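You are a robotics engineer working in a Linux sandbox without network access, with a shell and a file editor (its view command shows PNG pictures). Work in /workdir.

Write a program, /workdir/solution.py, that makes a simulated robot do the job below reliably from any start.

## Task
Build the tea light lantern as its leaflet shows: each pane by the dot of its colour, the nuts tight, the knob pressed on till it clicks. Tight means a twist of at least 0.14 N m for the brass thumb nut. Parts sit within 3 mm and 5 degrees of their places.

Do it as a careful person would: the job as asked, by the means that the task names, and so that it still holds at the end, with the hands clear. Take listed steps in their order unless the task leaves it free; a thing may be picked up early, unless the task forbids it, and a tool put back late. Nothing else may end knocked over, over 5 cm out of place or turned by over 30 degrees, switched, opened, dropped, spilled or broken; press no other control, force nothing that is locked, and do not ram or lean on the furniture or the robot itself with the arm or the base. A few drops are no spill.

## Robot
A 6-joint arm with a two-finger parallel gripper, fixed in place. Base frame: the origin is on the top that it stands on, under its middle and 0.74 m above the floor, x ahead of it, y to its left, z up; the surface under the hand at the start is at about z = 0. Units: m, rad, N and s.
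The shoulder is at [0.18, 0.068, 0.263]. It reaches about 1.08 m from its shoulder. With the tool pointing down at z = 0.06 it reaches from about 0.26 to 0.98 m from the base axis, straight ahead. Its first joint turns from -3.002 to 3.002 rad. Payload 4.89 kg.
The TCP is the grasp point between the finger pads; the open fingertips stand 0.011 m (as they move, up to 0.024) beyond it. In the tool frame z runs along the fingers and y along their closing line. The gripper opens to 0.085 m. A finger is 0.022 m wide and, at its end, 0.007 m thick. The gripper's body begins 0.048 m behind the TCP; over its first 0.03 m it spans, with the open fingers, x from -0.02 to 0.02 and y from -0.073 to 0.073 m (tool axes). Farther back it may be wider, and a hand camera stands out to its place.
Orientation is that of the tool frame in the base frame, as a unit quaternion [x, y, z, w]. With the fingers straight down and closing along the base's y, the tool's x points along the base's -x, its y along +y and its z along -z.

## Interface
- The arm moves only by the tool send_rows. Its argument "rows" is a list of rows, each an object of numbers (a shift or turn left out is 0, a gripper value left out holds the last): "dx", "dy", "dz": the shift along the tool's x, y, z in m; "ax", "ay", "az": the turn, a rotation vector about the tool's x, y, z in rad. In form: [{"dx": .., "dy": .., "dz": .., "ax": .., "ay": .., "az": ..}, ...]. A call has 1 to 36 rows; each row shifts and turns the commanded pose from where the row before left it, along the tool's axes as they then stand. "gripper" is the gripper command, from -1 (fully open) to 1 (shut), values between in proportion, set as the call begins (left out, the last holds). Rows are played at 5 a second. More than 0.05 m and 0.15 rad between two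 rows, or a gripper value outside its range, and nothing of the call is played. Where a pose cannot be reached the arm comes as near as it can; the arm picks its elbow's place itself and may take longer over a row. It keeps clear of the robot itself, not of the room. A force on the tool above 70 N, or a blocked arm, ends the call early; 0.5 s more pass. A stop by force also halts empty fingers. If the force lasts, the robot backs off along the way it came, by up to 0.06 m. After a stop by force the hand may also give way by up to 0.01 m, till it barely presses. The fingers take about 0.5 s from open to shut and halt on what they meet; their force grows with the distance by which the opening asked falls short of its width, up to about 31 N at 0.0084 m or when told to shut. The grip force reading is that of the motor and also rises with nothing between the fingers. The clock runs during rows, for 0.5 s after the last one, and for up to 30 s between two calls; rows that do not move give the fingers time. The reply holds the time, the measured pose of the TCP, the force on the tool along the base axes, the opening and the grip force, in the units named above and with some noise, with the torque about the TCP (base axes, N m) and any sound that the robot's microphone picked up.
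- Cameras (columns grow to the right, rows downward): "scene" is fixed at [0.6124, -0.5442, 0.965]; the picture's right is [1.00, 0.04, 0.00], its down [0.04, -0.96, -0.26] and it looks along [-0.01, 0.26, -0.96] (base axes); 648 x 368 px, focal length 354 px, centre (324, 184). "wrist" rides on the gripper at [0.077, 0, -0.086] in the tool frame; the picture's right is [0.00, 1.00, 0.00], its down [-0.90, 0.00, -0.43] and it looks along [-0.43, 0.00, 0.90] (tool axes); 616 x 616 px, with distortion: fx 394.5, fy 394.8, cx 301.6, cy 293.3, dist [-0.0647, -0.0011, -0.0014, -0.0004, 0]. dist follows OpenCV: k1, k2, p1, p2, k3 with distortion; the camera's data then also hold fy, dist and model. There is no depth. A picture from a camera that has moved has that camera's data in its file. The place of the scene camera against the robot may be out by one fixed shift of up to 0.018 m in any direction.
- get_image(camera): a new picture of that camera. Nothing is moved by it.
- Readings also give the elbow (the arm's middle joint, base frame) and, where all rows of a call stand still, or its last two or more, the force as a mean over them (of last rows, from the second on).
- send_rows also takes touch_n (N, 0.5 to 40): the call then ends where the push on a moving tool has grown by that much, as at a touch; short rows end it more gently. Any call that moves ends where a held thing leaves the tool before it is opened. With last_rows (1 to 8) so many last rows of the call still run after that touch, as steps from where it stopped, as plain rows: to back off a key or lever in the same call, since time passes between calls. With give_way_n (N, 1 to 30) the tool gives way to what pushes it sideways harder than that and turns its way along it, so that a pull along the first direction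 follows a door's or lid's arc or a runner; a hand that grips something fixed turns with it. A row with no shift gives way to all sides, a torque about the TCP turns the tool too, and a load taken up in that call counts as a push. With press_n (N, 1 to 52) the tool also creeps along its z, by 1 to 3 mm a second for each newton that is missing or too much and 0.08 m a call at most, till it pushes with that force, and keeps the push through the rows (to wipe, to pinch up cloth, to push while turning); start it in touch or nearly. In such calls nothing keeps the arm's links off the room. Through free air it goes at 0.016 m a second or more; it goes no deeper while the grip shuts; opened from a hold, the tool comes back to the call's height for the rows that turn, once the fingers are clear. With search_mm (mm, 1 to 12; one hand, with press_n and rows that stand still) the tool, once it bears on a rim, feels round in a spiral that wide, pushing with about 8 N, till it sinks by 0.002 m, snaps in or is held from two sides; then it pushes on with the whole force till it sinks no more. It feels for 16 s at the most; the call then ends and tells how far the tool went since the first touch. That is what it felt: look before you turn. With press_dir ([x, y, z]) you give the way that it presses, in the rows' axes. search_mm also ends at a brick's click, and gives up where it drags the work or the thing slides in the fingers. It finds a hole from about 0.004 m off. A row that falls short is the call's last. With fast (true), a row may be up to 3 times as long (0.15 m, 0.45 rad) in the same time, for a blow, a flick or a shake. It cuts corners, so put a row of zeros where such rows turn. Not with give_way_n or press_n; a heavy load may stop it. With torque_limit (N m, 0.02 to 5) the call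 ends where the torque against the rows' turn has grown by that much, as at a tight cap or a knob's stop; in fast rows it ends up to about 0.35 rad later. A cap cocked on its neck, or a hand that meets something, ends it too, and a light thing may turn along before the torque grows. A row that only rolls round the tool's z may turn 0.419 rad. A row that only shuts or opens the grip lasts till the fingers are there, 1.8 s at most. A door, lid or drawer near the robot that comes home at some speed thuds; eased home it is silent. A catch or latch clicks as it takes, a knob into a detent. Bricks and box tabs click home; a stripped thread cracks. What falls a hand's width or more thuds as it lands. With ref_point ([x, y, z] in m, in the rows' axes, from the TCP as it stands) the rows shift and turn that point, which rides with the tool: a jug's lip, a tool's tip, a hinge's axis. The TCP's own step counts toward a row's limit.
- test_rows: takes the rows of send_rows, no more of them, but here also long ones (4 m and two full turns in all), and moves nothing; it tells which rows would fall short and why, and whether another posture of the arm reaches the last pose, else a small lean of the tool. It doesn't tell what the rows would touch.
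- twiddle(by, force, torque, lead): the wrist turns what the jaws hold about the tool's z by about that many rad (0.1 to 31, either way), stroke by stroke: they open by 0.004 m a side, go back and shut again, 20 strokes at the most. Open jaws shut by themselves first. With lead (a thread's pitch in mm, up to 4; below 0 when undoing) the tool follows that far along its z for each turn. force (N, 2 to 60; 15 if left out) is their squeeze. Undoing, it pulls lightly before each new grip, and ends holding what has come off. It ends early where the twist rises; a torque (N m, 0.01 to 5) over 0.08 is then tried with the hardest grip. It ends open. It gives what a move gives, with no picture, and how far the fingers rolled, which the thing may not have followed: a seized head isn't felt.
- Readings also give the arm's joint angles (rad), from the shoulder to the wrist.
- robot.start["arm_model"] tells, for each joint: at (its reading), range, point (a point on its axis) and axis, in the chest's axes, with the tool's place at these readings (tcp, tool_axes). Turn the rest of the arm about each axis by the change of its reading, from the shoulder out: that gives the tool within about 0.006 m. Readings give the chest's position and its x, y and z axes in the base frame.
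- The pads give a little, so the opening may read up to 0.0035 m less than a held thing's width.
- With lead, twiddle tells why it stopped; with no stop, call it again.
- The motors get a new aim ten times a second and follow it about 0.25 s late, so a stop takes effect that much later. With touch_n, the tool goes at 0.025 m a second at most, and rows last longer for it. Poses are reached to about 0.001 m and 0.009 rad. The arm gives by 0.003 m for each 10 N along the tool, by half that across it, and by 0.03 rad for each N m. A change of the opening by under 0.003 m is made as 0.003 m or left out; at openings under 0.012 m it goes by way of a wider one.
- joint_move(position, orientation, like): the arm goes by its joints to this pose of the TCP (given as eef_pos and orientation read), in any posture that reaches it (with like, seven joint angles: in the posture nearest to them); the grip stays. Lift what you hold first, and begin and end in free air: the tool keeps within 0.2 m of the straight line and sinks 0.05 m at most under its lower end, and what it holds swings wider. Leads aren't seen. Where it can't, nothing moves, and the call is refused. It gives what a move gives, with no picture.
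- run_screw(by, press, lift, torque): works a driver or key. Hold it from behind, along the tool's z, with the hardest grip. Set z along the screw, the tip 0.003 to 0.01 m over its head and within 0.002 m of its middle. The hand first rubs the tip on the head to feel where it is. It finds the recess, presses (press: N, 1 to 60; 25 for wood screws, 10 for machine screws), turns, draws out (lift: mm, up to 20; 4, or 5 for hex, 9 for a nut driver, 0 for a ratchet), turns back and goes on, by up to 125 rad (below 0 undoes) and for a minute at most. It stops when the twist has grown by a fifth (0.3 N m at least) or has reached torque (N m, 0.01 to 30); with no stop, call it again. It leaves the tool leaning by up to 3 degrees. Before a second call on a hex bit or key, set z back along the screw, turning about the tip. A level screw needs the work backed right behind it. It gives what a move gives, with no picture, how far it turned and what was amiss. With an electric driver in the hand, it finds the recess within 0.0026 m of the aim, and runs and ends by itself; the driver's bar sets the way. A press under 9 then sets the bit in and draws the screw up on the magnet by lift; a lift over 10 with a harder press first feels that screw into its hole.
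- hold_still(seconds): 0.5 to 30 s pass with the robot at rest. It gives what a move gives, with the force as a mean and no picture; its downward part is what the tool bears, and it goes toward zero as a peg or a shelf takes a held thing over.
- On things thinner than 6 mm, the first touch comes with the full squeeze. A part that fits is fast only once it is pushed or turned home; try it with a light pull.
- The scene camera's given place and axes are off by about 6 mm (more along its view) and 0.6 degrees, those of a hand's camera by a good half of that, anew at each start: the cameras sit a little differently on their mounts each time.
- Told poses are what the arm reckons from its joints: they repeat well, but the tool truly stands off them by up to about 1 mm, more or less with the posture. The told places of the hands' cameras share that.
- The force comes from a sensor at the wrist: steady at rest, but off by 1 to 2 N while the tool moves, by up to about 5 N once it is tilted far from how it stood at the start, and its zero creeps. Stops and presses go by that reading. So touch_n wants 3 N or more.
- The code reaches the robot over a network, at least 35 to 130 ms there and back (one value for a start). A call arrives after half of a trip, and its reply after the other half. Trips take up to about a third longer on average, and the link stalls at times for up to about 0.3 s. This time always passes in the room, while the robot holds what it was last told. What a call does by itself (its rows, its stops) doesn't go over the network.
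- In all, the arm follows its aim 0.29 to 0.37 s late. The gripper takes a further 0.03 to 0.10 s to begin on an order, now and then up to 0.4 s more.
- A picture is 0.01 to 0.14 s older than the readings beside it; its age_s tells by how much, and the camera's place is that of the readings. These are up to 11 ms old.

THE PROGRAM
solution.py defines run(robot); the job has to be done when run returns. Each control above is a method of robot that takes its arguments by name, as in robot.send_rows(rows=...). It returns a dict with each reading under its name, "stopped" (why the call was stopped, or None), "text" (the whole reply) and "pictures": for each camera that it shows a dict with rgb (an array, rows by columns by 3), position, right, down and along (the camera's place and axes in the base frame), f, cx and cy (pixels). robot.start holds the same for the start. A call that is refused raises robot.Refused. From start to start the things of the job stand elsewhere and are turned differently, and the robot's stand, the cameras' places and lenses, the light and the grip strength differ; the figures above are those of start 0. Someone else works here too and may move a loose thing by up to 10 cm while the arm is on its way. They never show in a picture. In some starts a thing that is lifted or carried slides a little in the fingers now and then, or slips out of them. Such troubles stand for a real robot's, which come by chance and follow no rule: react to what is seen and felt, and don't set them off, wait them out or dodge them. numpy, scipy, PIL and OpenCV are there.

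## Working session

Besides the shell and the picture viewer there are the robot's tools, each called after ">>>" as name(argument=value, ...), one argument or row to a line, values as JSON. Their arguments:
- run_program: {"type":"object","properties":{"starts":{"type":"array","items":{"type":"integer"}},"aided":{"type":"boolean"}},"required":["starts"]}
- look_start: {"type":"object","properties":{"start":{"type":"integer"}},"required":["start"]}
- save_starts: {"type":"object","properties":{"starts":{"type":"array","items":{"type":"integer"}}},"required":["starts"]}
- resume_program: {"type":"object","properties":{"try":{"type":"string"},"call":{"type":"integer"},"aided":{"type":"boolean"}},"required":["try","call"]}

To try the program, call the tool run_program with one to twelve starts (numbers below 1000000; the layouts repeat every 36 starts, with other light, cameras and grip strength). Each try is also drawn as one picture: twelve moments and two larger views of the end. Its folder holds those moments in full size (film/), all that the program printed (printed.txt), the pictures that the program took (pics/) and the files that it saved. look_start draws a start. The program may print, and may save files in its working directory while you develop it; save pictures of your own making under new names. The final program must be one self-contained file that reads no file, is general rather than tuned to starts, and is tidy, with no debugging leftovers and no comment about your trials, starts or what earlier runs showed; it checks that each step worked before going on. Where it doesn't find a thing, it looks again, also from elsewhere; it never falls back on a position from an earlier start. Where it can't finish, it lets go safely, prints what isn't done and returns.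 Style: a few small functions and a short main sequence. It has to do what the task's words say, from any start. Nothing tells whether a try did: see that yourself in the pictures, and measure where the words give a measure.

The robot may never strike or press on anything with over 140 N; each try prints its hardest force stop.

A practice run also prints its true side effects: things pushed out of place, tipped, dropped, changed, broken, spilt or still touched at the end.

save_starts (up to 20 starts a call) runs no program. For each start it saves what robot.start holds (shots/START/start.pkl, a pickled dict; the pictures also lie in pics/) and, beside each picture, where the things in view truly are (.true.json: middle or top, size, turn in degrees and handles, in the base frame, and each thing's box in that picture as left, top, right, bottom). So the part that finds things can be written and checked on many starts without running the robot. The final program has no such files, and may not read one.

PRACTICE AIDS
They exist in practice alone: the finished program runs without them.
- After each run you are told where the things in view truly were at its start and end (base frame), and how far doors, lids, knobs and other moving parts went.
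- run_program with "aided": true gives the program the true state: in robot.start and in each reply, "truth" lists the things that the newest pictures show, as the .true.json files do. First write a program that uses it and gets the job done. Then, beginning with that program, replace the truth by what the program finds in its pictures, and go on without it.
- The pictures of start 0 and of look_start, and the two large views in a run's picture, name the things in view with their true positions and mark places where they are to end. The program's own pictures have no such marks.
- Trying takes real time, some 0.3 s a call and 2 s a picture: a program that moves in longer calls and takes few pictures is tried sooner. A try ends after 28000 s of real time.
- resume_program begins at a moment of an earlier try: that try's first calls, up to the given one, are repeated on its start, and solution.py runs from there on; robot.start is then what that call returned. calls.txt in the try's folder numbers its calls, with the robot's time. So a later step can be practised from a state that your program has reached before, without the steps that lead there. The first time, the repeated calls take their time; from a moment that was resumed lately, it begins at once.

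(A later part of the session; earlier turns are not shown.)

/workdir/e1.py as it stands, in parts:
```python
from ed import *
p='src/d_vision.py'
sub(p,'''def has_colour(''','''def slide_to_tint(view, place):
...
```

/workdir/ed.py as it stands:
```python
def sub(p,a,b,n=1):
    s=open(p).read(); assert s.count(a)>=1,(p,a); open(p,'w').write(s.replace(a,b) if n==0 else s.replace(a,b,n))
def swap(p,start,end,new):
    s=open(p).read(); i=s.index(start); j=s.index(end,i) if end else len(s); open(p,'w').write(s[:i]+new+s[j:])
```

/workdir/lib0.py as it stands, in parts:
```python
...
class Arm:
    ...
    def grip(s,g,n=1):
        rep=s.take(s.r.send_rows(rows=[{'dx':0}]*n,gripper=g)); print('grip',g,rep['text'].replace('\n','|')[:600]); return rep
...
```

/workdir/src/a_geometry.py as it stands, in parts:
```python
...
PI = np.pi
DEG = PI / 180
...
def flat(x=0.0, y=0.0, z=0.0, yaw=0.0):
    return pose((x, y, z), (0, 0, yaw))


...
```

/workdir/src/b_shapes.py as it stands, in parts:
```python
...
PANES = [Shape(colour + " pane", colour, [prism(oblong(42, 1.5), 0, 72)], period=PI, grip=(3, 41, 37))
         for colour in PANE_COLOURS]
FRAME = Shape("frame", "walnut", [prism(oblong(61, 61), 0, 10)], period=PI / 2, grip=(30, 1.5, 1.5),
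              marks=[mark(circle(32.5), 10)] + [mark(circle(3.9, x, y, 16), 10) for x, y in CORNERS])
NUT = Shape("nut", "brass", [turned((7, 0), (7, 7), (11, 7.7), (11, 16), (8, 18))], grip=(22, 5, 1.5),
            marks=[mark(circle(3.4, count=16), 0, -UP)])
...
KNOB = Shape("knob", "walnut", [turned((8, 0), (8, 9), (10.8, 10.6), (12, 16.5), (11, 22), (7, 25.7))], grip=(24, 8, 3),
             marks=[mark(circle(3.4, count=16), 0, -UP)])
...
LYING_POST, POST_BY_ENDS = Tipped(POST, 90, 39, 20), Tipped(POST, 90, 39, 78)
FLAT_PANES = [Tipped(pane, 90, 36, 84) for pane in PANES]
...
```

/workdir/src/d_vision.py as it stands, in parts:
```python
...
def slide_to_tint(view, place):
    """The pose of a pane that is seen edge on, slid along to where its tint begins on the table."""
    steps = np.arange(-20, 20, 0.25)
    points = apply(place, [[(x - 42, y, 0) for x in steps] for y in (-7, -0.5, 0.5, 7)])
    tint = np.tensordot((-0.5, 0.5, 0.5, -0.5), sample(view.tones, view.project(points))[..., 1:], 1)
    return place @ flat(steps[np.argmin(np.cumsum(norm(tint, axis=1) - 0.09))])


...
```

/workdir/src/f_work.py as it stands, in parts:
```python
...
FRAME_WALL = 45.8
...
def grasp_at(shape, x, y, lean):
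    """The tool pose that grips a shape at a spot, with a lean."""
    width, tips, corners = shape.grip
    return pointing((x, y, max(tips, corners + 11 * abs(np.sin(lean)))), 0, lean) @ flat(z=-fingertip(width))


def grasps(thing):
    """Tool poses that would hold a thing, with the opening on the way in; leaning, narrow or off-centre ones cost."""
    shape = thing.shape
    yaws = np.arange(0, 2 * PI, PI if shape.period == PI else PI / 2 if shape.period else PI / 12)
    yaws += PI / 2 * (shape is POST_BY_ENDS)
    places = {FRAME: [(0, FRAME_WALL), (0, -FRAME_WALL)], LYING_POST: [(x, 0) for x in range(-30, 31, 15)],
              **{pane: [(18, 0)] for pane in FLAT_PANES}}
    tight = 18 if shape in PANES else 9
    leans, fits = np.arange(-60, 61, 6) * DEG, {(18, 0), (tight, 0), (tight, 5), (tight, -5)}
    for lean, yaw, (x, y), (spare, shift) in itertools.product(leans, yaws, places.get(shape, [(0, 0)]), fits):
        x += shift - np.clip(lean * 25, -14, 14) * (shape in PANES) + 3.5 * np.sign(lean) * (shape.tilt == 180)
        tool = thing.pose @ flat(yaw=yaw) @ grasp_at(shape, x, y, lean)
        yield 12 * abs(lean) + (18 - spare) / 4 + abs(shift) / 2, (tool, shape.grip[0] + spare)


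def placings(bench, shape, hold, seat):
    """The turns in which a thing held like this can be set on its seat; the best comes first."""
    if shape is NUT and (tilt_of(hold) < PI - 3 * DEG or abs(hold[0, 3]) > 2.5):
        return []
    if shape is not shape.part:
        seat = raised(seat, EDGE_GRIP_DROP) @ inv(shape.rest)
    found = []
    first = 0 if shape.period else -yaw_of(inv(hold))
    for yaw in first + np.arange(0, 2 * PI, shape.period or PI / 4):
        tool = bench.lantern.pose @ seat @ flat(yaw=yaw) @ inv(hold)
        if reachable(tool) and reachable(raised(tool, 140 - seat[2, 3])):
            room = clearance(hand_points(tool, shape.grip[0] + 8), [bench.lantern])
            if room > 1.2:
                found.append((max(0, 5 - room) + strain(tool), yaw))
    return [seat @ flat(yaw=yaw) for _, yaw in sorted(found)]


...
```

```bash
cd /workdir && cat src/f_work.py | sed -n 445,490p; cat src/g_main.py; cat src/b_shapes.py
```

```text
    height = (arm.pose - tool)[2, 3]
    note("  top", height)  # dev
    bench.move(raised(tool, 60))
    arm.grip(FULL_GAP)
    return -3 < height < 1.6


def press_home(bench, seat):
    """Presses on the knob with the shut fingers, harder each time; tells whether it clicked."""
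    arm = bench.arm
    top = bench.lantern.pose @ raised(seat, KNOB.height + fingertip(0))
    tool = min((pointing(top[:3, 3], yaw_of(top) + yaw) for yaw in (0, PI)), key=strain)
    arm.grip(0)
    if not bench.travel(raised(tool, 12)):
        raise Trouble("the way to the knob was blocked")
    arm.settle()
    bench.move(raised(tool, -5), step=1.5, touch_n=4)
    for force in (12, 22, 32, 42, 50):
        if "snap" not in arm.sounds:
            arm.act(bench.robot.send_rows(rows=[{"dz": 0.0}] * 8, press_n=force))
            note("  press", force, arm.pose[2, 3] - tool[2, 3], arm.reply["ft_force"], arm.sounds)  # dev
    bench.move(raised(arm.aim, 70))
    arm.grip(FULL_GAP)
    return "snap" in arm.sounds


def screw_down(bench):
    """Turns the started nut down from a fresh grip that bears no load; tells whether it is tight on the frame."""
    arm = bench.arm
    arm.grip(NUT.grip[0] + 10)
    arm.move(arm.aim @ flat(yaw=-FIRST_TURN), turn_step=0.3)
    turn = FIRST_TURN
    for _ in range(6):
        reply = arm.act(bench.robot.twiddle(by=20, force=15, torque=TIGHT, lead=PITCH))
        turn += reply["fingers rolled"]
        note("  twiddle", turn, foot_height(bench), reply["stopped"], arm.sounds)  # dev
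        if reply["stopped"] and "torque asked" in reply["stopped"]:
            return NUT_START - PITCH * turn / (2 * PI) < FRAME_TOP + 1
        if arm.gap < NUT.grip[0] / 2:
            break
    return False


# ---------------------------------------------------------------- the job

ATTEMPTS = 7


def leaflet(dots):
    """The steps in their order: the part, its seat on the base and the height at which it begins to go in."""
    return [(COASTER, flat(z=17), 20), (HOLDER, flat(z=25.5), 30), (TEA_LIGHT, flat(z=27.5), 39),
            *[(POST, flat(x, y, 17, k * PI / 2), ROD_TOP) for k, (x, y) in enumerate(CORNERS)],
            *[(pane, flat(yaw=dots[pane.colour] * PI / 2) @ flat(ROD, 0, 20.5, PI / 2), 95) for pane in PANES],
            (FRAME, flat(z=95), ROD_TOP),
            *[(NUT, flat(*CORNERS[k], NUT_START), ROD_TOP) for k in (0, 2, 1, 3)],
            (COWL, flat(z=98), 105), (KNOB, flat(z=141.5), 148)]


def get_bearings(bench):
    """Finds the base, starting where the scene camera looks, and then the loose parts."""
    scene = camera_pose(bench.robot.start["pictures"]["scene"])
    guess = bearing(scene[:3, 3] - scene[:3, 2] * scene[2, 3] / scene[2, 2])
    for attempts_left in (2, 1, 0):
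        bench.lantern.pose = bench.find_base(guess)
        try:
            bench.study_base()
            break
        except Trouble:
            if not attempts_left:
                raise
    bench.take_stock()


def make_room(bench):
    """Moves the small parts away that the hand could hardly get at once the lantern has grown beside them."""
    finished = Thing(Lantern(), bench.lantern.pose)
    for shape, seat, _ in leaflet(bench.dots):
        finished.shape.add(shape, seat)
    for thing in [thing for thing in bench.loose if thing.shape in (NUT, COWL, KNOB)]:
        if not any(reachable(tool) and clearance(hand_points(tool, opening), [finished]) > 8
                   for cost, (tool, opening) in grasps(thing) if cost < 0.1):
            note("hemmed in", thing.shape.name, thing.pose[:2, 3])  # dev
            pick(bench, thing, None)
            set_down(bench)


def take(bench, part, seat):
    """Gets a part into the fingers so that it can be set on its seat; gives the seat in the turn that suits."""
    for _ in range(6):
        if not bench.held:
            pick(bench, bench.find(part, seat), seat)
        for turned_seat in placings(bench, bench.held.shape, bench.hold, seat) if not bench.held.shape.tilt else []:
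            if bench.route(bench.lantern.pose @ turned_seat @ inv(bench.hold)):
                return turned_seat
        regrip(bench)
    raise Trouble(f"no grasp of the {part.name} suits its place")


def check_seated(bench, shape, seat):
    """Looks whether a part has stayed on its seat, and whether a post has its grooves the right way."""
    views, goal = [bench.look()], bench.lantern.pose @ seat
    place, score = match(views, shape, goal, 2, others=bench.things())
    note("  left", (inv(goal) @ place)[:3, 3], score, has_colour(views, shape, place))  # dev
    show(views[0], shape, place)  # dev
    if score < POOR_FIT and not has_colour(views, shape, place):
        raise Trouble(f"the {shape.name} did not stay in its place")
    if shape is POST and abs(yaw_of(inv(goal) @ locate(views, POST, place, bench.things(), 2)[0])) > PI / 4:
        raise Trouble("the post's grooves face the wrong way")


def fit_part(bench, shape, seat, entry):
    """One step of the leaflet."""
    turned_seat = take(bench, shape, seat)
    note("  seat", turned_seat[:3, 3], yaw_of(turned_seat) / DEG)  # dev
    thing = bench.held
    bench.arm.sounds = ""
    insert(bench, turned_seat, entry)
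    done = True
    if shape is NUT:
        done, seat = screw_down(bench), raised(seat, FRAME_TOP - seat[2, 3])
    release(bench)
    bench.forget(thing)
    if shape in FEELING_HEIGHTS and not feel_top(bench, shape, seat):
        raise Trouble(f"the {shape.name} does not sit right")
    if shape is KNOB:
        done = press_home(bench, turned_seat)
    check_seated(bench, shape, seat)
    if not done:
        bench.faults.append(f"the {shape.name} is not home")
    bench.lantern.shape.add(shape, seat)


def recover(bench):
    """Makes a fresh start: a held thing is gripped anew; else the place of the trouble is looked at again."""
    if bench.held:
        regrip(bench)
    else:
        point = bench.arm.pose[:3, 3]
        bench.move(raised(bench.arm.aim, 70))
        bench.arm.grip(FULL_GAP)
        bench.review(point)


def carry_out(bench, action, *arguments):
    """Does something, with several fresh starts after trouble."""
    for attempt in range(ATTEMPTS):
        try:
            if attempt:
                recover(bench)
            return action(bench, *arguments)
        except Trouble as trouble:
            note("TROUBLE", trouble)  # dev
            dev_trouble(bench, trouble)  # dev
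            if attempt == ATTEMPTS - 1:
                raise


def withdraw(bench):
    """Puts down what is still held, if need be on whatever is under it, and takes the hand clear."""
    with contextlib.suppress(Trouble):
        if bench.held:
            set_down(bench)
    with contextlib.suppress(Trouble):
        if bench.held:
            lower(bench, -10, 3, 5)
            release(bench)
    bench.arm.move(raised(bench.arm.aim, max(30, 260 - bench.arm.aim[2, 3])))


def run(robot):
    bench = Bench(robot)
    dev_begin(bench)  # dev
    try:
        if not bench.dots:  # dev
            get_bearings(bench)
        if not bench.lantern.shape.parts:  # dev
            with contextlib.suppress(Trouble):
                carry_out(bench, make_room)
        checkpoint(bench)  # dev
        for step in leaflet(bench.dots)[len(bench.lantern.shape.parts):DEV_STOP]:
            carry_out(bench, fit_part, *step)
            checkpoint(bench)  # dev
    except (Trouble, robot.Refused) as trouble:
        bench.faults.append(f"{trouble}, so the lantern has only {len(bench.lantern.shape.parts)} of its parts")
    withdraw(bench)
    print("Not done: " + "; ".join(bench.faults) + "." if bench.faults else "The lantern is built.")


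# ---------------------------------------------------------------- shapes

def circle(radius, x=0, y=0, count=48):
    angles = np.arange(count) * 2 * PI / count
    return np.c_[x + radius * np.cos(angles), y + radius * np.sin(angles)]


def oblong(half_x, half_y, x=0, y=0):
    return np.array([(-1, -1), (1, -1), (1, 1), (-1, 1)]) * (half_x, half_y) + (x, y)


def edge_points(start, end, face, other_face):
    """Evenly spaced rows of point, direction and the normals of the two faces that meet there."""
    start, end, face, other_face = (np.reshape(array, (-1, 3)) for array in (start, end, face, other_face))
    ends = np.cumsum(norm(end - start, axis=1))
    stations = np.arange(0.9, ends[-1], 2.1)
    index = np.searchsorted(ends, stations)
    direction = unit(end - start)[index]
    points = end[index] - direction * (ends[index] - stations)[:, None]
    return np.hstack([points, direction, face[index], other_face[index]])


class Body:
    """An outline that is scaled along a profile of (scale, height) pairs."""

    def __init__(self, outline, profile, x=0, y=0):
        self.centre, self.half = np.array([x, y]), np.abs(outline).max(0)
        self.round = len(outline) > 20
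        self.profile = np.array(profile, float)
        rings = np.array([np.c_[outline * scale + (x, y), np.full(len(outline), z)]
                          for scale, z in [(0, profile[0][1]), *profile, (0, profile[-1][1])]])
        beside = np.roll(rings, -1, 1)
        faces = unit(np.cross(beside[1:] - rings[:-1], rings[1:] - beside[:-1]))
        self.edges = np.vstack([
            edge_points(rings[1:-1], beside[1:-1], faces[:-1], faces[1:]),
            edge_points(rings[1:-2], rings[2:-1], faces[1:-1], np.roll(faces, 1, 1)[1:-1])])

    def distance(self, points):
        """About how far the points lie outside; hollows count as filled."""
        offset, z = np.abs(points[..., :2] - self.centre), points[..., 2]
        nearest = np.full(z.shape, np.inf)
        for (scale0, z0), (scale1, z1) in zip(self.profile, self.profile[1:]):
            if z1 > z0:
                scale = np.interp(z, (z0, z1), (scale0, scale1))
                aside = (np.hypot(offset[..., 0], offset[..., 1]) - scale * self.half[0] if self.round else
                         np.maximum(offset[..., 0] - scale * self.half[0], offset[..., 1] - scale * self.half[1]))
                nearest = np.minimum(nearest, np.maximum(aside, np.maximum(z0 - z, z - z1)))
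        return nearest


def turned(*profile, x=0, y=0):
    return Body(circle(1), profile, x, y)


def prism(outline, bottom, top):
    return Body(np.array(outline, float), [(1, bottom), (1, top)])


def mark(outline, z, normal=UP):
    """The edges of a hole or a dot in a level face; they show towards the normal."""
    points = np.c_[outline, np.full(len(outline), z)]
    normals = np.broadcast_to(normal, points.shape)
    return edge_points(points, np.roll(points, -1, 0), normals, normals * 0)


class Shape:
    """A kind of part, standing on its origin. It looks the same again after a turn by its period.

    Its grip is its width between the pads, the height of the fingertips on it and the least height of their corners.
    """

    def __init__(self, name, colour, bodies, marks=(), period=0.0, grip=None):
        self.name, self.colour, self.bodies, self.period, self.grip = name, colour, bodies, period, grip
        self.part, self.tilt, self.rest, self.contrast = self, 0, flat(), 1.0
        self.edges = np.vstack([body.edges for body in bodies] + list(marks))
        self.radius = norm(self.edges[:, :2], axis=1).max()
        self.height = bodies[0].profile[:, 1].max()
        steps = np.linspace(-0.75, 0.75, 5)
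        points = np.array(list(itertools.product(steps, steps, (0.3, 0.5, 0.7)))) * abs(bodies[0].edges[:, :3]).max(0)
        self.inside = points[bodies[0].distance(points) < 0]

    def distance(self, points):
        return np.min([body.distance(points) for body in self.bodies], axis=0)

    def outline(self, eye):
        """Points and directions of the edges that face an eye."""
        point, direction, face, other_face = np.split(self.edges, 4, axis=1)
        front, other_front = (((eye - point) * normal).sum(1) > 0 for normal in (face, other_face))
        sharp = (face * other_face).sum(1) < 0.8
        shown = (front != other_front) | (sharp & front)
        return point[shown], direction[shown]


class Tipped(Shape):
    """A part that has tipped over towards its x by some degrees. It is gripped at its waist, a height on its axis."""

    def __init__(self, part, tilt, waist, width, colour=None):
        bodies = [prism(oblong(10, 10), 0, POST.height)] if part is POST else part.bodies
        super().__init__(part.name, colour or part.colour, bodies,
                         period=0 if tilt == 180 else PI if part in (POST, *PANES) else 2 * PI)
        edges = self.edges if part is POST else part.edges
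        turn = pose(turn=(0, tilt * DEG, 0)) @ flat(z=-waist, yaw=PI / 2 * (part in PANES))
        self.part, self.tilt, self.waist = part, tilt, waist
        self.contrast = 0.87 if 0 < tilt < 180 else 1.0  # a part on its side shows fainter edges
        self.rest = raised(turn, -apply(turn, edges[:, :3])[:, 2].min())
        self.edges = (edges.reshape(-1, 3) @ turn[:3, :3].T).reshape(-1, 12) + np.r_[self.rest[:3, 3], np.zeros(9)]
        self.radius, self.height = norm(self.edges[:, :2], axis=1).max(), self.edges[:, 2].max()
        self.inside = apply(self.rest, self.inside)
        self.grip = (width, apply(self.rest, UP * waist)[2] - 4.5, 1.5)

    def distance(self, points):
        return super().distance(apply(inv(self.rest), points))


def detail(body, edges):
    """Some edges that are looked for on their own, with the body that may hide them."""
    shape = Shape("detail", None, [body])
    shape.edges = edges
    return shape


ROD, ROD_TOP, PLATE_TOP, FRAME_TOP, DOT = 48, 112, 20, 105, 62
CORNERS = [(ROD, ROD), (-ROD, ROD), (-ROD, -ROD), (ROD, -ROD)]
SIDES = [(1, 0), (0, 1), (-1, 0), (0, -1)]
PANE_COLOURS = ("red", "yellow", "green", "blue")

BASE = Shape("base", "slate", period=PI / 2,
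             bodies=[prism(oblong(72, 72), 0, PLATE_TOP)]
             + [turned((2.8, PLATE_TOP), (2.8, ROD_TOP - 1), (2, ROD_TOP), x=x, y=y) for x, y in CORNERS],
             marks=[mark(circle(6.5, DOT * x, DOT * y, 16), PLATE_TOP) for x, y in SIDES]
             + [mark(oblong(11.2, 11.2, x, y), PLATE_TOP) for x, y in CORNERS] + [mark(circle(29.2), PLATE_TOP)])
COASTER = Shape("coaster", "cork", [turned((28, 0), (28, 13), (23, 13), (23, 8))], grip=(56, 6.5, 1.5))
HOLDER = Shape("holder", "brass", [turned((22, 0), (22, 13), (20.5, 13), (20.5, 2))], grip=(44, 6.5, 1.5))
TEA_LIGHT = Shape("tea light", "wax", [turned((19, 0), (19, 20)), turned((1, 20), (1, 28))], grip=(38, 12, 8))
TEA_LIGHT.inside[:, 2] = TEA_LIGHT.height  # only its top shows the wax
POST = Shape("post", "walnut", period=2 * PI, grip=(20, 50, 46), marks=[mark(circle(3.6, count=16), 78)],
             bodies=[prism([(-10, -10), (-2.25, -10), (-2.25, -4.8), (2.25, -4.8), (2.25, -10), (10, -10), (10, 10),
                            (-10, 10), (-10, 2.25), (-4.8, 2.25), (-4.8, -2.25), (-10, -2.25)], 0, 78)])
PANES = [Shape(colour + " pane", colour, [prism(oblong(42, 1.5), 0, 72)], period=PI, grip=(3, 41, 37))
         for colour in PANE_COLOURS]
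FRAME = Shape("frame", "walnut", [prism(oblong(61, 61), 0, 10)], period=PI / 2, grip=(30, 1.5, 1.5),
              marks=[mark(circle(32.5), 10)] + [mark(circle(3.9, x, y, 16), 10) for x, y in CORNERS])
NUT = Shape("nut", "brass", [turned((7, 0), (7, 7), (11, 7.7), (11, 16), (8, 18))], grip=(22, 5, 1.5),
            marks=[mark(circle(3.4, count=16), 0, -UP)])
COWL = Shape("cowl", "copper", [turned((31.3, 0), (31.3, 6.5), (37, 6.5), (37, 7.5), (14, 22), (14, 40), (12.5, 42),
                                       (3, 42), (3, 50))], grip=(28, 24, 22))
KNOB = Shape("knob", "walnut", [turned((8, 0), (8, 9), (10.8, 10.6), (12, 16.5), (11, 22), (7, 25.7))], grip=(24, 8, 3),
             marks=[mark(circle(3.4, count=16), 0, -UP)])
RACK = Shape("a pane's share of the rack", "cork", [prism(oblong(52, 19), 0, 20)])

# The upper lips of a post's grooves, and what tells a cup's top from its bottom: the foot of its wall, or its wick.
GROOVES = detail(POST.bodies[0], np.array([edge for edge in POST.bodies[0].edges
                                           if abs(max(edge[:2])) < 2.3 and edge[2] > 50]))
INWARDS = np.c_[-circle(1), np.zeros(48)]
TOPS = {COASTER: detail(turned((28, 0), (28, 8.5)), mark(circle(23), 8.5, INWARDS)),
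        HOLDER: detail(turned((22, 0), (22, 2)), mark(circle(20.5), 2, INWARDS)),
        TEA_LIGHT: detail(TEA_LIGHT.bodies[0], TEA_LIGHT.bodies[1].edges)}

LYING_POST, POST_BY_ENDS = Tipped(POST, 90, 39, 20), Tipped(POST, 90, 39, 78)
FLAT_PANES = [Tipped(pane, 90, 36, 84) for pane in PANES]
WHEELS = [Tipped(cup, 90, 6.5, cup.grip[0]) for cup in (COASTER, HOLDER)]
FALLEN = [LYING_POST, *FLAT_PANES, *WHEELS, *[Tipped(NUT, tilt, 12, 22) for tilt in (70, 90, 180)],
          *[Tipped(KNOB, tilt, 16.5, 24) for tilt in (73, 80, 87, 180)],
          *[Tipped(cup, 180, 6.5, cup.grip[0]) for cup in (COASTER, HOLDER)],
          *[Tipped(TEA_LIGHT, tilt, 10, 38, "tin") for tilt in (90, 156)]]


class Thing:
    """A shape at a pose."""

    def __init__(self, shape, place):
        self.shape, self.pose = shape, place

    def distance(self, points):
        return self.shape.distance(apply(inv(self.pose), points))

    def middle(self):
        return apply(self.pose, UP * self.shape.height / 2)


class Lantern(Shape):
    """The base with all that has been built on it."""

    def __init__(self):
        super().__init__("lantern", BASE.colour, BASE.bodies, period=BASE.period)
        self.edges, self.parts = BASE.edges, []

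    def add(self, shape, seat):
        self.parts.append(Thing(shape, seat))
        if shape in (FRAME, COWL):
            self.edges = np.vstack([self.edges, shape.edges + np.r_[seat[:3, 3], np.zeros(9)]])

    def distance(self, points):
        return np.min([part.distance(points) for part in [BASE, *self.parts]], axis=0)

    def top(self):
        return max([ROD_TOP] + [part.pose[2, 3] + part.shape.height for part in self.parts])


def block(corners, x_from, x_to, spacing):
    """Points all through a four-cornered figure in the tool's y and z that is drawn out along its x."""
    a, b, c, d = np.array(corners, float)
    xs, across, along = (np.linspace(0, 1, int(length / spacing) + 2)
                         for length in (x_to - x_from, norm(b - a), norm(d - a)))
    figure = [(a + (b - a) * u) * (1 - v) + (d + (c - d) * u) * v for u in across for v in along]
    return np.array([(x_from + (x_to - x_from) * x, *point) for x in xs for point in figure])


@functools.cache
def fingers(gap):
    """The convex pieces of the fingers and the palm as points in the tool frame."""
    half, tip = gap / 2, fingertip(gap)
    finger = [block([(half, tip), (half + 8, tip), (half + 8, tip - 38), (half, tip - 38)], -11, 11, 5),
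              block([(half + 8, tip - 4), (half + 15, tip - 9), (half + 17, tip - 47), (half, tip - 38)], -11, 11, 6),
              block([(half, tip - 39), (half + 36, tip - 47), (half / 2 + 54, -72), (14, -62)], -19, 19, 8)]
    return finger + [piece * (1, -1, 1) for piece in finger] + [block(oblong(40, 20, 0, -72), -20, 20, 8)]


HAND_BODY = np.vstack([block(oblong(42, 50, 0, -138), -42, 42, 20), block(oblong(22, 25, 0, -104), 56, 106, 12),
                       block(oblong(22, 23, 0, -92), -76, -38, 12)])


def fingertip(gap):
    """How far the fingertips stand beyond the grasp point."""
    return np.interp(gap, (0, 30, 60, 85), (24, 24, 19.3, 11))
```

```bash
cd /workdir && python - <<'E'
from ed import *
sub('src/d_vision.py','np.arange(-20, 20, 0.25)','np.arange(-26, 26, 0.25)')
sub('src/d_vision.py','norm(tint, axis=1) - 0.09','norm(tint, axis=1) - 0.14')
swap('src/f_work.py','def grasps(thing):','def placings(', '''def grasps(thing):
    """Tool poses that would hold a thing, with the opening on the way in. Leaning, narrow or skewed ones cost."""
    shape = thing.shape
    squat = shape.part in (NUT, KNOB) and shape.period > 0
    yaws = np.arange(0, 2 * PI, PI if shape.period == PI else PI / 2 if shape.period and not squat else PI / 12)
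    yaws += PI / 2 * (shape is POST_BY_ENDS)
    places = {FRAME: [(0, FRAME_WALL), (0, -FRAME_WALL)], LYING_POST: [(x, 0) for x in range(-30, 31, 15)],
              **{pane: [(18, 0)] for pane in FLAT_PANES}}
    tight = 18 if shape in PANES else 9
    leans, fits = np.arange(-60, 61, 6) * DEG, {(18, 0), (tight, 0), (tight, 5), (tight, -5)}
    for lean, yaw, (x, y), (spare, shift) in itertools.product(leans, yaws, places.get(shape, [(0, 0)]), fits):
        x += shift - np.clip(lean * 25, -14, 14) * (shape in PANES) + 3.5 * np.sign(lean) * (shape.tilt == 180)
        tool = thing.pose @ flat(yaw=yaw) @ grasp_at(shape, x, y, lean)
        cost = 12 * abs(lean) + (18 - spare) / 4 + abs(shift) / 2 + 60 * squat * abs(np.sin(2 * yaw))
        yield cost, (tool, shape.grip[0] + spare)


''')
E
ls runs/048_start122; grep -n "checkpoint\|TROUBLE\|grasp nut\|found\|review" runs/048_start122/log.txt | tail -60
```

```text
calls.txt
cp_00.pkl
cp_01.pkl
cp_02.pkl
cp_03.pkl
cp_04.pkl
cp_05.pkl
cp_06.pkl
cp_07.pkl
cp_08.pkl
cp_09.pkl
cp_10.pkl
cp_11.pkl
cp_12.pkl
cp_13.pkl
film
film.png
log.txt
pics
printed.txt
show001.jpg
show002.jpg
show003.jpg
show004.jpg
show005.jpg
show006.jpg
show007.jpg
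show008.jpg
show009.jpg
show010.jpg
show011.jpg
show012.jpg
show013.jpg
show014.jpg
show015.jpg
show016.jpg
show017.jpg
show018.jpg
show019.jpg
show020.jpg
show021.jpg
show022.jpg
show023.jpg
show024.jpg
show025.jpg
show026.jpg
show027.jpg
show028.jpg
show029.jpg
show030.jpg
show031.jpg
show032.jpg
show033.jpg
show034.jpg
show035.jpg
show036.jpg
show037.jpg
show038.jpg
show039.jpg
show040.jpg
show041.jpg
show042.jpg
show043.jpg
show044.jpg
show045.jpg
show046.jpg
show047.jpg
show048.jpg
show049.jpg
show050.jpg
show051.jpg
show052.jpg
show053.jpg
show054.jpg
show055.jpg
show056.jpg
show057.jpg
show058.jpg
show059.jpg
show060.jpg
show061.jpg
show062.jpg
show063.jpg
show064.jpg
show065.jpg
show066.jpg
show067.jpg
show068.jpg
show069.jpg
show070.jpg
show071.jpg
show072.jpg
show073.jpg
show074.jpg
show075.jpg
show076.jpg
show077.jpg
solution.py
view001.pkl
view002.pkl
view003.pkl
view004.pkl
view005.pkl
view006.pkl
view007.pkl
view008.pkl
view009.pkl
view010.pkl
view011.pkl
view012.pkl
view013.pkl
view014.pkl
view015.pkl
view016.pkl
view017.pkl
view018.pkl
view019.pkl
view020.pkl
view021.pkl
view022.pkl
view023.pkl
view024.pkl
view025.pkl
view026.pkl
view027.pkl
view028.pkl
view029.pkl
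view030.pkl
view031.pkl
view032.pkl
view033.pkl
view034.pkl
view035.pkl
view036.pkl
view037.pkl
view038.pkl
view039.pkl
view040.pkl
view041.pkl
view042.pkl
view043.pkl
view044.pkl
view045.pkl
view046.pkl
view047.pkl
view048.pkl
view049.pkl
view050.pkl
view051.pkl
view052.pkl
view053.pkl
view054.pkl
view055.pkl
view056.pkl
view057.pkl
view058.pkl
view059.pkl
view060.pkl
view061.pkl
view062.pkl
view063.pkl
view064.pkl
view065.pkl
view066.pkl
view067.pkl
view068.pkl
view069.pkl
view070.pkl
view071.pkl
view072.pkl
view073.pkl
view074.pkl
view075.pkl
view076.pkl
view077.pkl
view078.pkl
view079.pkl
view080.pkl
view081.pkl
view082.pkl
view083.pkl
view084.pkl
view085.pkl
view086.pkl
view087.pkl
view088.pkl
view089.pkl
view090.pkl
view091.pkl
view092.pkl
view093.pkl
view094.pkl
view095.pkl
view096.pkl
view097.pkl
view098.pkl
view099.pkl
view100.pkl
view101.pkl
view102.pkl
view103.pkl
view104.pkl
view105.pkl
view106.pkl
view107.pkl
view108.pkl
view109.pkl
view110.pkl
view111.pkl
view112.pkl
view113.pkl
view114.pkl
view115.pkl
view116.pkl
view117.pkl
view118.pkl
view119.pkl
view120.pkl
view121.pkl
view122.pkl
view123.pkl
view124.pkl
view125.pkl
view126.pkl
view127.pkl
view128.pkl
view129.pkl
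view130.pkl
view131.pkl
view132.pkl
view133.pkl
view134.pkl
view135.pkl
view136.pkl
view137.pkl
view138.pkl
view139.pkl
view140.pkl
view141.pkl
view142.pkl
view143.pkl
view144.pkl
view145.pkl
view146.pkl
35:  42 grasp nut 0 [298.3 -905.2 28.5] posture [-1.47 -0.15 34.1] lean 12.00 way 3 opening 40 hold x 1.04
257: 649 grasp nut 0 [147.4 -466.9 29.0] posture [-1.67 0.11 456.2] lean 0.00 way 3 opening 40 hold x 0.00
265: 670 TROUBLE the nut slipped out of the fingers
271: 712 grasp nut 0 [200.2 -778.4 29.0] posture [-1.56 -1.30 132.5] lean 0.00 way 3 opening 40 hold x 0.00
279: 733 TROUBLE the nut slipped out of the fingers
287: 770 grasp nut 0 [88.8 -791.5 29.0] posture [-1.70 -0.13 131.4] lean 0.00 way 3 opening 40 hold x 0.00
295: 798 TROUBLE the nut slipped out of the fingers
301: 830 grasp nut 0 [331.1 -812.5 29.0] posture [-1.41 -0.10 66.0] lean 0.00 way 3 opening 40 hold x 0.00
323:1014 TROUBLE the nut is out of reach
326:1024 TROUBLE the nut is out of reach
333:1074 TROUBLE the nut is out of reach
338:1129 TROUBLE the nut is out of reach
345:1163 TROUBLE the nut is out of reach
349:1182 TROUBLE the nut is out of reach
353:1191 TROUBLE the nut is out of reach
```

```bash
cd /workdir && cat devhooks.py; cat src/e_bench.py
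```

```text
import pickle as _pk, time as _time, os as _os, glob as _glob
DEV_MOST=14; DEV_STOP=99; DEV_RESUME=None
_log=[None]; _t0=_time.time(); _shown=[]; _bench=[None]; _count=[0]; _truth={}
def note(*a):
    if _log[0] is None: _log[0]=open('log.txt','w')
    def f(x):
        if isinstance(x,np.ndarray): return '['+' '.join('%.2f'%v if abs(v)<10 else '%.1f'%v for v in x.ravel())+']'
        if isinstance(x,(float,np.floating)): return '%.2f'%x
        if isinstance(x,(tuple,list)): return '('+' '.join(f(y) for y in x)+')'
        return str(x)[:110]
    t=_bench[0].arm.reply['t'] if _bench[0] else 0
    print('%4.0f'%t,*map(f,a),file=_log[0],flush=True)
def snap(bench,v,reply):
    _bench[0]=bench; _count[0]+=1; v.number=_count[0]; tr=reply.get('truth')
    v.meta=dict(tool=v.tool,seat=bench.seat,gap=bench.arm.gap,wood=bench.wood,held=bench.held and bench.held.shape.name,hold=bench.hold,t=bench.arm.reply['t'],
        things=[(_key(t.shape),t.pose) for t in bench.loose+list(bench.racks.values())],lantern=bench.lantern.pose,parts=[(t.shape.name,t.pose) for t in bench.lantern.shape.parts],truth=tr)
    _pk.dump(v.meta,open('view%03d.pkl'%_count[0],'wb'))
    if tr and bench.held:
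        c=[t for t in (tr['things'] if isinstance(tr,dict) else tr) if bench.held.shape.name in t['name'] and (bench.held.shape is not TEA_LIGHT or 'white' in t['name'])]
        if c and norm(np.array([t['centre'] for t in c])*1000-bench.held.middle(),axis=1).min()<40:
            m=apply(v.tool@bench.hold,UP*(14 if bench.held.shape is TEA_LIGHT else bench.held.shape.height/2)); t=min(c,key=lambda t:norm(np.array(t['centre'])*1000-m))
            note('    v%d truth-est (tool axes)'%v.number,v.tool[:3,:3].T@(np.array(t['centre'])*1000-m),'tilt',t['tilt'])
def show(view,shape,place,others=()):
    p=view.project(apply(place,view.edges(shape,place,others)[0])); q=view.project(apply(place,shape.edges[:,:3]))
    c=(q.min(0)+q.max(0))/2; h=int(min(308,max(q.max(0)-q.min(0))/2+25)); lo=np.clip(c-h,0,616-2*h).astype(int); z=300/(2*h)
    im=cv2.resize(view.rgb[lo[1]:lo[1]+2*h,lo[0]:lo[0]+2*h,::-1],(300,300),interpolation=cv2.INTER_CUBIC if z>1 else cv2.INTER_AREA)
    for r in (p-lo+.5)*z-.5: cv2.circle(im,tuple(np.round(r*16).astype(int).tolist()),10,(255,255,0),-1,cv2.LINE_AA,4)
    cv2.putText(im,'%s v%d t%.0f'%(shape.name,view.number,_bench[0].arm.reply['t']),(3,14),0,.45,(0,255,0),1)
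    _shown.append(1); cv2.imwrite('show%03d.jpg'%len(_shown),im)
_SH={s.name:s for s in [BASE,*KIT,RACK]}
def _key(s): return s.name if s.part is s else (s.name,s.tilt,s.waist,s.grip[0])
def _shape(k): return _SH[k] if isinstance(k,str) else ([s for s in FALLEN if _key(s)==k] or [Tipped(_SH[k[0]],*k[1:])])[0]
def checkpoint(bench):
    bench.robot.hold_still(seconds=0.5); n=len(bench.lantern.shape.parts)
    d=dict(seat=bench.seat,told_seat=bench.told_seat,wood=bench.wood,dots=bench.dots,base=bench.lantern.pose,aim=bench.arm.aim,pose=bench.arm.pose,t=bench.arm.reply['t'],
        racks=[(k.name,t.pose) for k,t in bench.racks.items()],loose=[(_key(t.shape),t.pose) for t in bench.loose],built=[(t.shape.name,t.pose) for t in bench.lantern.shape.parts],
        overview=[getattr(v,'source',(None,v.number)) for v in bench.overview])
    _pk.dump(d,open('cp_%02d.pkl'%n,'wb')); note('CHECKPOINT',n,'real',_time.time()-_t0,'cpu',_time.process_time(),'MB',__import__('resource').getrusage(0).ru_maxrss//1000)
def dev_begin(b):
    _bench[0]=b; t=b.robot.start['t']
    if t<1: return
    best=[(abs(d['t']+.6-t)+norm(d['pose'][:3,3]-b.arm.pose[:3,3]),f,d) for f in _glob.glob(DEV_RESUME or '/workdir/runs/*/cp_[0-9][0-9].pkl') for d in [_pk.load(open(f,'rb'))]]
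    e,path,d=min(best,key=lambda x:x[0]); note('RESUME',path,e); here=_os.path.dirname(path)
    b.arm.aim=d['aim'] if e<3 else b.arm.aim; b.seat,b.told_seat,b.wood,b.dots=d['seat'],d['told_seat'],d['wood'],d['dots']; b.lantern.pose=d['base']
    b.racks={_SH[n]:Thing(RACK,p) for n,p in d.get('racks',[])}
    for n,p in d['loose']: b.put(Thing(_shape(n),p),p)
    for n,p in d['built']: b.lantern.shape.add(_SH[n],p)
    for src,k in d['overview']:
        v=load_views(src or here,[k])[0]; v.source=(src or here,k); b.overview.append(v.table_only())
    b.map=open_table(b.overview,b.things())
def dev_trouble(b,trouble):
    _count.append(1)
    if len(_count)>DEV_MOST or str(trouble).startswith('no ') and str(trouble).endswith('found'): raise SystemExit('dev stop: %s'%trouble)
    if 'slipped' in str(trouble): note(b.arm.reply['text'].replace('\n',' | ')[-89:])
def load_views(d,which=None):
    import json
    fs=[f for f in sorted(_glob.glob(d+'/pics/*_wrist.png'),key=lambda f:int(f.split('/')[-1].split('_')[0]))]; ps=sorted(_glob.glob(d+'/view*.pkl')); fs=fs[len(fs)-len(ps):]; out=[]
    last=_pk.load(open(ps[-1],'rb'))
    for k,(f,p) in enumerate(zip(fs,ps),1):
        if which is not None and k not in which: continue
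        P=json.load(open(f[:-4]+'.json')); P['rgb']=cv2.imread(f)[:,:,::-1].copy(); m=_pk.load(open(p,'rb'))
        v=View(P,m['tool'],last['seat'],m['gap'],last['wood']); v.number=k; v.meta=m; v.things=[Thing(_shape(n),q) for n,q in m['things']]
        if 'lantern' in m:
            v.lantern=Thing(Lantern(),m['lantern'])
            for n,q in m['parts']: v.lantern.shape.add(_SH[n],q)
        out.append(v)
    return out
_SH['junk']=Shape('junk','none',[turned((20,0),(20,30))])


# ---------------------------------------------------------------- the bench

# The loose parts: how many there are of each and how high they stand before the work begins.
KIT = {FRAME: (1, 12), COWL: (1, 0), POST: (4, 0), **{pane: (1, 6) for pane in PANES},
       HOLDER: (1, 0), COASTER: (1, 0), TEA_LIGHT: (1, 0), NUT: (4, 0), KNOB: (1, 0)}
GOOD_FIT, FAIR_FIT, POOR_FIT = 0.42, 0.33, 0.24
HEADROOM, TALLEST, WORK_AREA = 28, 290, 560


class Bench:
    """The arm, its camera and what they know of the things on the table."""

    def __init__(self, robot):
        self.robot, self.arm = robot, Arm(robot)
        self.told_seat = inv(self.arm.pose) @ camera_pose(robot.start["pictures"]["wrist"])
        self.seat, self.wood = self.told_seat, WOOD
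        self.lantern = Thing(Lantern(), flat(z=-1000))
        self.loose, self.racks, self.dots = [], {}, {}
        self.overview, self.bumps, self.inspected, self.faults = [], [], [], []
        self.held = self.hold = self.imprint = self.map = None
        self.origin = flat()

    def things(self, but=None):
        return [thing for thing in [self.lantern, *self.loose, *self.racks.values()] if thing is not but]

    def known(self, part):
        return [thing for thing in self.loose if thing.shape.part is part]

    def lacking(self, part):
        """How many of a part are neither built in nor known on the table."""
        return KIT[part][0] - sum(thing.shape.part is part for thing in self.loose + self.lantern.shape.parts)

    def put(self, thing, place):
        """Notes where a loose thing is; a pane that stands in the rack tells where that is."""
        thing.pose = place
        if thing not in self.loose:
            self.loose.append(thing)
        if thing.shape in PANES and abs(place[2, 3] - KIT[thing.shape][1]) < 3:
            self.racks[thing.shape] = Thing(RACK, flat(*place[:2, 3], 0, yaw_of(place)))

    def forget(self, thing):
        """Gives up a loose thing's place; it may turn up anywhere now."""
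        self.loose.remove(thing)
        self.inspected = []

    def look(self):
        reply = self.robot.get_image(camera="wrist")
        picture = reply["pictures"]["wrist"]
        view = View(picture, camera_pose(picture) @ inv(self.told_seat), self.seat, self.arm.gap, self.wood)
        if self.held:
            self.held.pose = view.tool @ self.hold
        snap(self, view, reply)  # dev
        return view

    def move(self, *goals, **options):
        """Moves the tool and tells whether it arrived; notices when a held thing is lost on the way."""
        arrived = self.arm.move(*goals, **options)
        if not arrived: note("    stop", self.arm.pose[:3, 3], "gap", self.arm.gap, self.arm.reply["stopped"], self.arm.sounds[-30:])  # dev
        if self.held and (self.arm.empty() or "left the tool" in (self.arm.reply["stopped"] or "")):
            lost, self.held = self.held, None
            self.forget(lost)
            note("SLIP", lost.shape.name, "at", (self.arm.pose @ self.hold - self.origin)[:3, 3], self.arm.asked, self.arm.gap, self.arm.reply["grasp_force"])  # dev
            raise Trouble(f"the {lost.shape.name} slipped out of the fingers")
        return arrived

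    def safe_height(self, way):
        """How high the tool has to be for the hand and its load to clear everything along a way."""
        load = apply(self.hold, self.held.shape.edges[:, :3]) if self.held else np.zeros((0, 3))
        poses = [way[0]] + [tool for start, end in zip(way, way[1:]) for tool in between(start, end, 2000, 0.3)]
        bulks = [np.vstack([hand_points(tool, 0), hand_points(tool, FULL_GAP), apply(tool, load)]) for tool in poses]
        depths = [tool[2, 3] - bulk[:, 2].min() for tool, bulk in zip(poses, bulks)]
        return self.lantern.shape.top() + HEADROOM + max(depths)

    def route(self, goal):
        """Waypoints to a pose over the top of everything, or None where the arm cannot go there."""
        start = self.arm.aim
        if not reachable(goal):
            return None
        if norm(goal[:2, 3] - start[:2, 3]) < 15 and norm(turn_of(inv(goal) @ start)) < 0.15:
            return [goal] if self.arm.can_pass(goal) else None
        turn = wrap(bearing(goal[:2, 3]) - bearing(start[:2, 3]))
        middle = bearing(start[:2, 3]) + turn / 2
        for detour in ([], [pointing(heading(middle) * 520 + UP * max(start[2, 3], goal[2, 3]), middle)],
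                       [flat(yaw=turn / 3) @ start], [flat(yaw=-turn / 3) @ goal],
                       [flat(yaw=turn / 3) @ start, pointing(heading(middle) * 560, middle)]):
            height = self.safe_height([start, *detour, goal])
            way = [raised(tool, max(0, height - tool[2, 3])) for tool in (start, *detour, goal)] + [goal]
            if self.arm.can_pass(*way):
                return way
        return None

    def travel(self, goal):
        """Goes to a pose over the top of everything; tells whether the arm could."""
        way = self.route(goal)
        arrived = way is not None and self.move(*way)
        if way and self.arm.reply["stopped"]:
            raise Trouble("the hand met something on its way")
        return arrived

    def over_table(self, points):
        """Whether all the points lie over the open table, where nothing tall stands."""
        return self.map is None or sample(self.map, (points[:, :2] + MAP_SPAN) / MAP_CELL, cv2.INTER_NEAREST).all()

    def look_at(self, point, distance, yaw, leans=(-15, 0, -30, 15, 30)):
        """A picture with a point a little above its middle, from the first lean that is safe and within reach."""
        for farther, lean in itertools.product((1, 1.3, 1.7) if distance < 350 else (1,), leans):
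            tool = pointing((0, 0, 0), yaw, lean * DEG)
            tool[:3, 3] = point - apply(tool @ self.seat, np.array((0, -0.12, 1)) * distance * farther)
            tool = raised(tool, max(0, self.safe_height([tool]) - tool[2, 3]))
            hand = hand_points(tool, FULL_GAP)
            if self.over_table(hand[hand[:, 2] < TALLEST]) and self.travel(tool):
                return self.look()
        note("    no view of", point, distance, yaw)  # dev
        return None

    def find_base(self, guess):
        """Looks for the base, beginning at a bearing and going on to both sides."""
        for turn in (0, 25, -25, 55, -55, 90, -90, 125, -125):
            yaw = guess + turn * DEG
            if not self.travel(pointing(heading(yaw) * 480 + UP * 380, yaw)):
                continue
            view = self.look()
            for spot in itertools.islice(spots([view], BASE, heading(yaw) * 650, 500, 0), 2):
                place, score = search([view], self.lantern.shape, flat(*spot), 25)
                if FAIR_FIT < score < 0.55 and (closer := self.look_at(spot, 380, bearing(spot))):
                    place, score = search([closer], self.lantern.shape, place, 25)
                note("base", place[:2, 3], score)  # dev
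                if score > (GOOD_FIT if self.dots else 0.55):
                    return place
        raise Trouble("the base was not found")

    def study_base(self):
        """Looks at the base from all round: that gives the camera's seat, the wood's tone and the dots."""
        top = apply(self.lantern.pose, UP * PLATE_TOP)
        ways = [(0, -15), (-75, 10), (-160, -15), (60, 10), (130, -15)]
        views = [self.look_at(top, 285, bearing(top) + yaw * DEG, (lean, 0, -25)) for yaw, lean in ways]
        views = [view for view in views if view]
        if len(views) < 3:
            raise Trouble("the base could not be seen from all round")
        correction, place = calibrate(views, self.lantern.pose)
        for view in views:
            view.pose = view.tool @ self.seat @ correction
        note("seat", correction[:3, 3], turn_of(correction) * 1000, place[:3, 3], yaw_of(place) / DEG, [match([view], BASE, place, 0)[1] for view in views])  # dev
        if min(match([view], BASE, place, 0)[1] for view in views) < 0.5:
            raise Trouble("the base could not be measured")
        self.seat, self.lantern.pose = self.seat @ correction, flat(*place[:3, 3], yaw_of(place))
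        change = tone(views, place, np.vstack([circle(radius) for radius in (115, 135, 155)]), 0)
        for view in views:
            view.tones -= change
        self.wood, self.overview = self.wood + change, [view.table_only() for view in views]
        tones = np.array([tone(views, place, circle(3, DOT * x, DOT * y, 8), PLATE_TOP)[1:] for x, y in SIDES])
        order = min(itertools.permutations(DOT_TONES), key=lambda names: norm(tones - [DOT_TONES[n] for n in names]))
        self.dots = {colour: side for side, colour in enumerate(order)}

    def locate_lantern(self, view):
        """Measures where the lantern stands now; looks for it where it has been moved."""
        before = self.lantern.pose
        place, score = locate([view], self.lantern.shape, before, self.loose, 5)
        note("  lantern", (inv(before) @ place)[:3, 3], yaw_of(inv(before) @ place) / DEG, score)  # dev
        if score > POOR_FIT:
            self.lantern.pose = place
            return
        show(view, self.lantern.shape, place)  # dev
        self.lantern.pose = nearest_turn(self.find_base(bearing(before[:2, 3])), before, BASE.period)
        raise Trouble("the lantern had been moved")

    def survey(self, shift=0):
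        """Pictures of the whole work area."""
        yaw, distance = bearing(self.lantern.pose[:2, 3]), norm(self.lantern.pose[:2, 3])
        stations = [(distance + 130, -150, 10), (distance / 2 + 170, -150, -10), (290, -130, -25),
                    (290, 130, -25), (distance / 2 + 170, 150, -10), (distance + 130, 150, 10)]
        views = [self.look_at(heading(yaw) * (ahead - shift) + heading(yaw + PI / 2) * (aside - shift), 450, yaw,
                              (lean, lean - 15, lean + 15)) for ahead, aside, lean in stations]
        views = [view for view in views if view]
        self.overview[5:11] = [view.table_only() for view in views]
        return views

    def look_round(self, point, distance, turns):
        """Pictures of a place from several sides, as far round as the arm gets."""
        views = []
        for turn, lean in turns:
            tries = (self.look_at(point, distance, bearing(point) + turn * share, (lean, -10, -25, 20, 35))
                     for share in (1, 0.6, 0.3))
            views += itertools.islice(filter(None, tries), 1)
        self.overview[11:] = self.overview[11:][-5:] + [view.table_only() for view in views]
        return views

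    def levels(self):
        """The heights at which a dropped thing may come to rest."""
        tops = {COASTER: (8.5, 13), HOLDER: (2, 13), FRAME: (10,)}
        built = [part.pose[2, 3] + z for part in self.lantern.shape.parts for z in tops.get(part.shape, ())]
        return [0, PLATE_TOP, *built]

    def has_footing(self, point):
        """Whether a thing could stand at a point: low over the table, or on the lantern."""
        return self.over_table(point[None]) if point[2] <= PLATE_TOP else self.lantern.distance(point - 4 * UP) < 9

    def is_new(self, point):
        """Whether a point belongs to no known thing."""
        return (all(thing.distance(point) > 0 for thing in self.things())
                and all(thing.distance([*point[:2], thing.middle()[2]]) > 3 for thing in self.loose))

    def candidates(self, views, shapes, levels, centre, span):
        """The new things of these shapes that the pictures may show, each with its fit; the best comes first."""
        found = []
        for shape, level in {(shape, level) for shape in shapes for level in (KIT[shape.part][1], *levels)}:
            leads = (spot for spot in spots(views, shape, centre, span, level)
                     if norm((spot - self.lantern.pose[:3, 3])[:2]) < WORK_AREA and self.has_footing(spot)
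                     and self.is_new(spot + UP * shape.height / 2))
            for spot in itertools.islice(leads, self.lacking(shape.part) + 2):
                if nearest := facing(views, spot + UP * shape.height / 2):
                    place, score = search(nearest, shape, flat(*spot), max(10, shape.radius / 2), self.things())
                    if score > POOR_FIT and has_colour(nearest, shape, place):
                        found.append((score / shape.contrast, Thing(shape, place)))
        found.sort(key=lambda pair: -pair[0])
        note("candidates", *["%s t%d %s %.2f;" % (t.shape.name, t.shape.tilt, t.pose[:3, 3].round(), s) for s, t in found[:24]])  # dev
        return found

    def accept(self, candidates):
        for score, thing in candidates:
            if score > GOOD_FIT and self.lacking(thing.shape.part) and self.is_new(thing.middle()):
                note("accept", thing.shape.name, thing.shape.tilt, thing.pose[:3, 3], yaw_of(thing.pose) / DEG, score)  # dev
                self.put(thing, thing.pose)

    def missing(self):
        """The parts that are neither built in nor known on the table, in every way that they may lie."""
        return [shape for shape in [*KIT, *FALLEN] if self.lacking(shape.part)]

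    def inspect(self, point, before, far_views=()):
        """Looks closely at a place for a missing part.

        Where no picture tells its ends apart, a part on its side has its foot towards where it was before.
        """
        self.inspected.append(point)
        views = self.look_round(point, 220, [(-1.6, 10), (0, -10), (1.2, 10)])
        views += facing(far_views, point, 2) if len(views) < 2 else []
        candidates = self.candidates(views, self.missing(), (6, 12, *self.levels()), point, 60)
        for thing in {thing.shape: thing for _, thing in reversed(candidates)}.values():
            if thing.shape.part not in (NUT, KNOB):
                place, score = locate_aslant(views, thing.shape, thing.pose, self.things())
                note("  aslant", thing.shape.name, thing.shape.tilt, place[:3, 3], tilt_of(place) / DEG, score)  # dev
                candidates.append((score - 0.04, Thing(thing.shape, place)))
        for _, thing in candidates:
            if thing.shape in (LYING_POST, *WHEELS):
                thing.pose = nearest_turn(thing.pose, flat(yaw=bearing(thing.pose[:2, 3] - before[:2])), PI)
        self.accept((score, right_way_up(views, thing, self.things()))
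                    for score, thing in sorted(candidates, key=lambda pair: -pair[0]))

    def seek(self, views):
        """Follows up what may be a missing part in pictures from afar."""
        self.map = open_table(self.overview, self.things())
        for _, thing in self.candidates(views, self.missing(), self.levels(), self.lantern.pose[:3, 3], WORK_AREA)[:12]:
            point = thing.middle()
            if self.lacking(thing.shape.part) and self.is_new(point) and all(
                    norm((point - seen)[:2]) > 25 for seen in self.inspected):
                self.inspect(point, self.origin[:3, 3], views)

    def search_top(self, frame, part):
        """Looks for a part that may have dropped onto the loose frame. It may be of the same wood, so edges decide."""
        views = self.look_round(frame.middle(), 260, [(-1.6, 10), (0, -10), (1.2, 10)])
        others, fits = self.things(), []
        for shape in [shape for shape in self.missing() if shape.part is part]:
            for x, y in itertools.product((-40, 0, 40), repeat=2):
                place, score = search(views, shape, frame.pose @ flat(x, y, FRAME.height), 21, others)
                fits.append((score / shape.contrast * has_colour(views, shape, place), Thing(shape, place)))
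        score, thing = max(fits, key=lambda fit: fit[0])
        note("  on the frame", *["t%d %s %.2f;" % (t.shape.tilt, t.pose[:3, 3].round(), s) for s, t in sorted(fits, key=lambda f: -f[0])[:8]])  # dev
        if score > GOOD_FIT:
            self.loose.append(right_way_up(views, thing, others))

    def take_stock(self):
        """Finds the parts as they have been laid out; the first pane tells where the others are likely to stand."""
        views = self.survey()
        for shape in KIT:
            racks = [rack for rack in self.racks.values() if shape in PANES]
            centre, span = (racks[0], 130) if racks else (self.lantern, WORK_AREA)
            self.accept(self.candidates(views, [shape], (), centre.pose[:3, 3], span))
        self.seek(views)

    def recognise(self, views, thing, reach):
        """Measures a loose thing anew; forgets it where the pictures do not show it at its place."""
        place, score = locate(views, thing.shape, thing.pose, self.things(but=thing), reach)
        note("  see", thing.shape.name, (inv(thing.pose) @ place)[:3, 3], turn_of(inv(thing.pose) @ place) / DEG, score, colour_share(views, thing.shape.colour, apply(place, thing.shape.inside))[0].mean())  # dev
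        show(views[0], thing.shape, place)  # dev
        if score / thing.shape.contrast > (FAIR_FIT if has_colour(views, thing.shape, place) else GOOD_FIT + 0.03):
            self.put(thing, place)
            return True
        self.forget(thing)
        return False

    def review(self, point):
        """Looks at a place from two sides, and brings up to date what is known of the things round it."""
        point = np.array([*point[:2], 20])
        views = self.look_round(point, 340, [(-0.6, -10), (0.6, -10)])
        for thing in list(self.loose):
            if norm(thing.middle() - point) < 150 and len(facing(views, thing.middle())) == 2:
                self.recognise(views, thing, 8)
        self.seek(views)

    def find(self, part, seat):
        """A loose one of a part: one that has dropped onto its seat, else the nearest, preferably standing."""
        stray = Thing(part, self.lantern.pose @ seat)
        if self.lacking(part):
            views = self.look_round(stray.middle(), 260, [(-0.6, 0), (0.6, 0)])
            if has_colour(views, part, stray.pose):
                self.loose.append(stray)
                self.recognise(views, stray, 4)
        for shift in (0, 80, -80):
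            if not self.known(part):
                self.seek(self.survey(shift))
        for frame in self.known(FRAME) if not self.known(part) else []:
            self.search_top(frame, part)
        if not self.known(part):
            raise Trouble(f"no {part.name} was found")
        return min(self.known(part), key=lambda thing: (thing.shape.tilt, norm(thing.middle() - stray.middle())))
```

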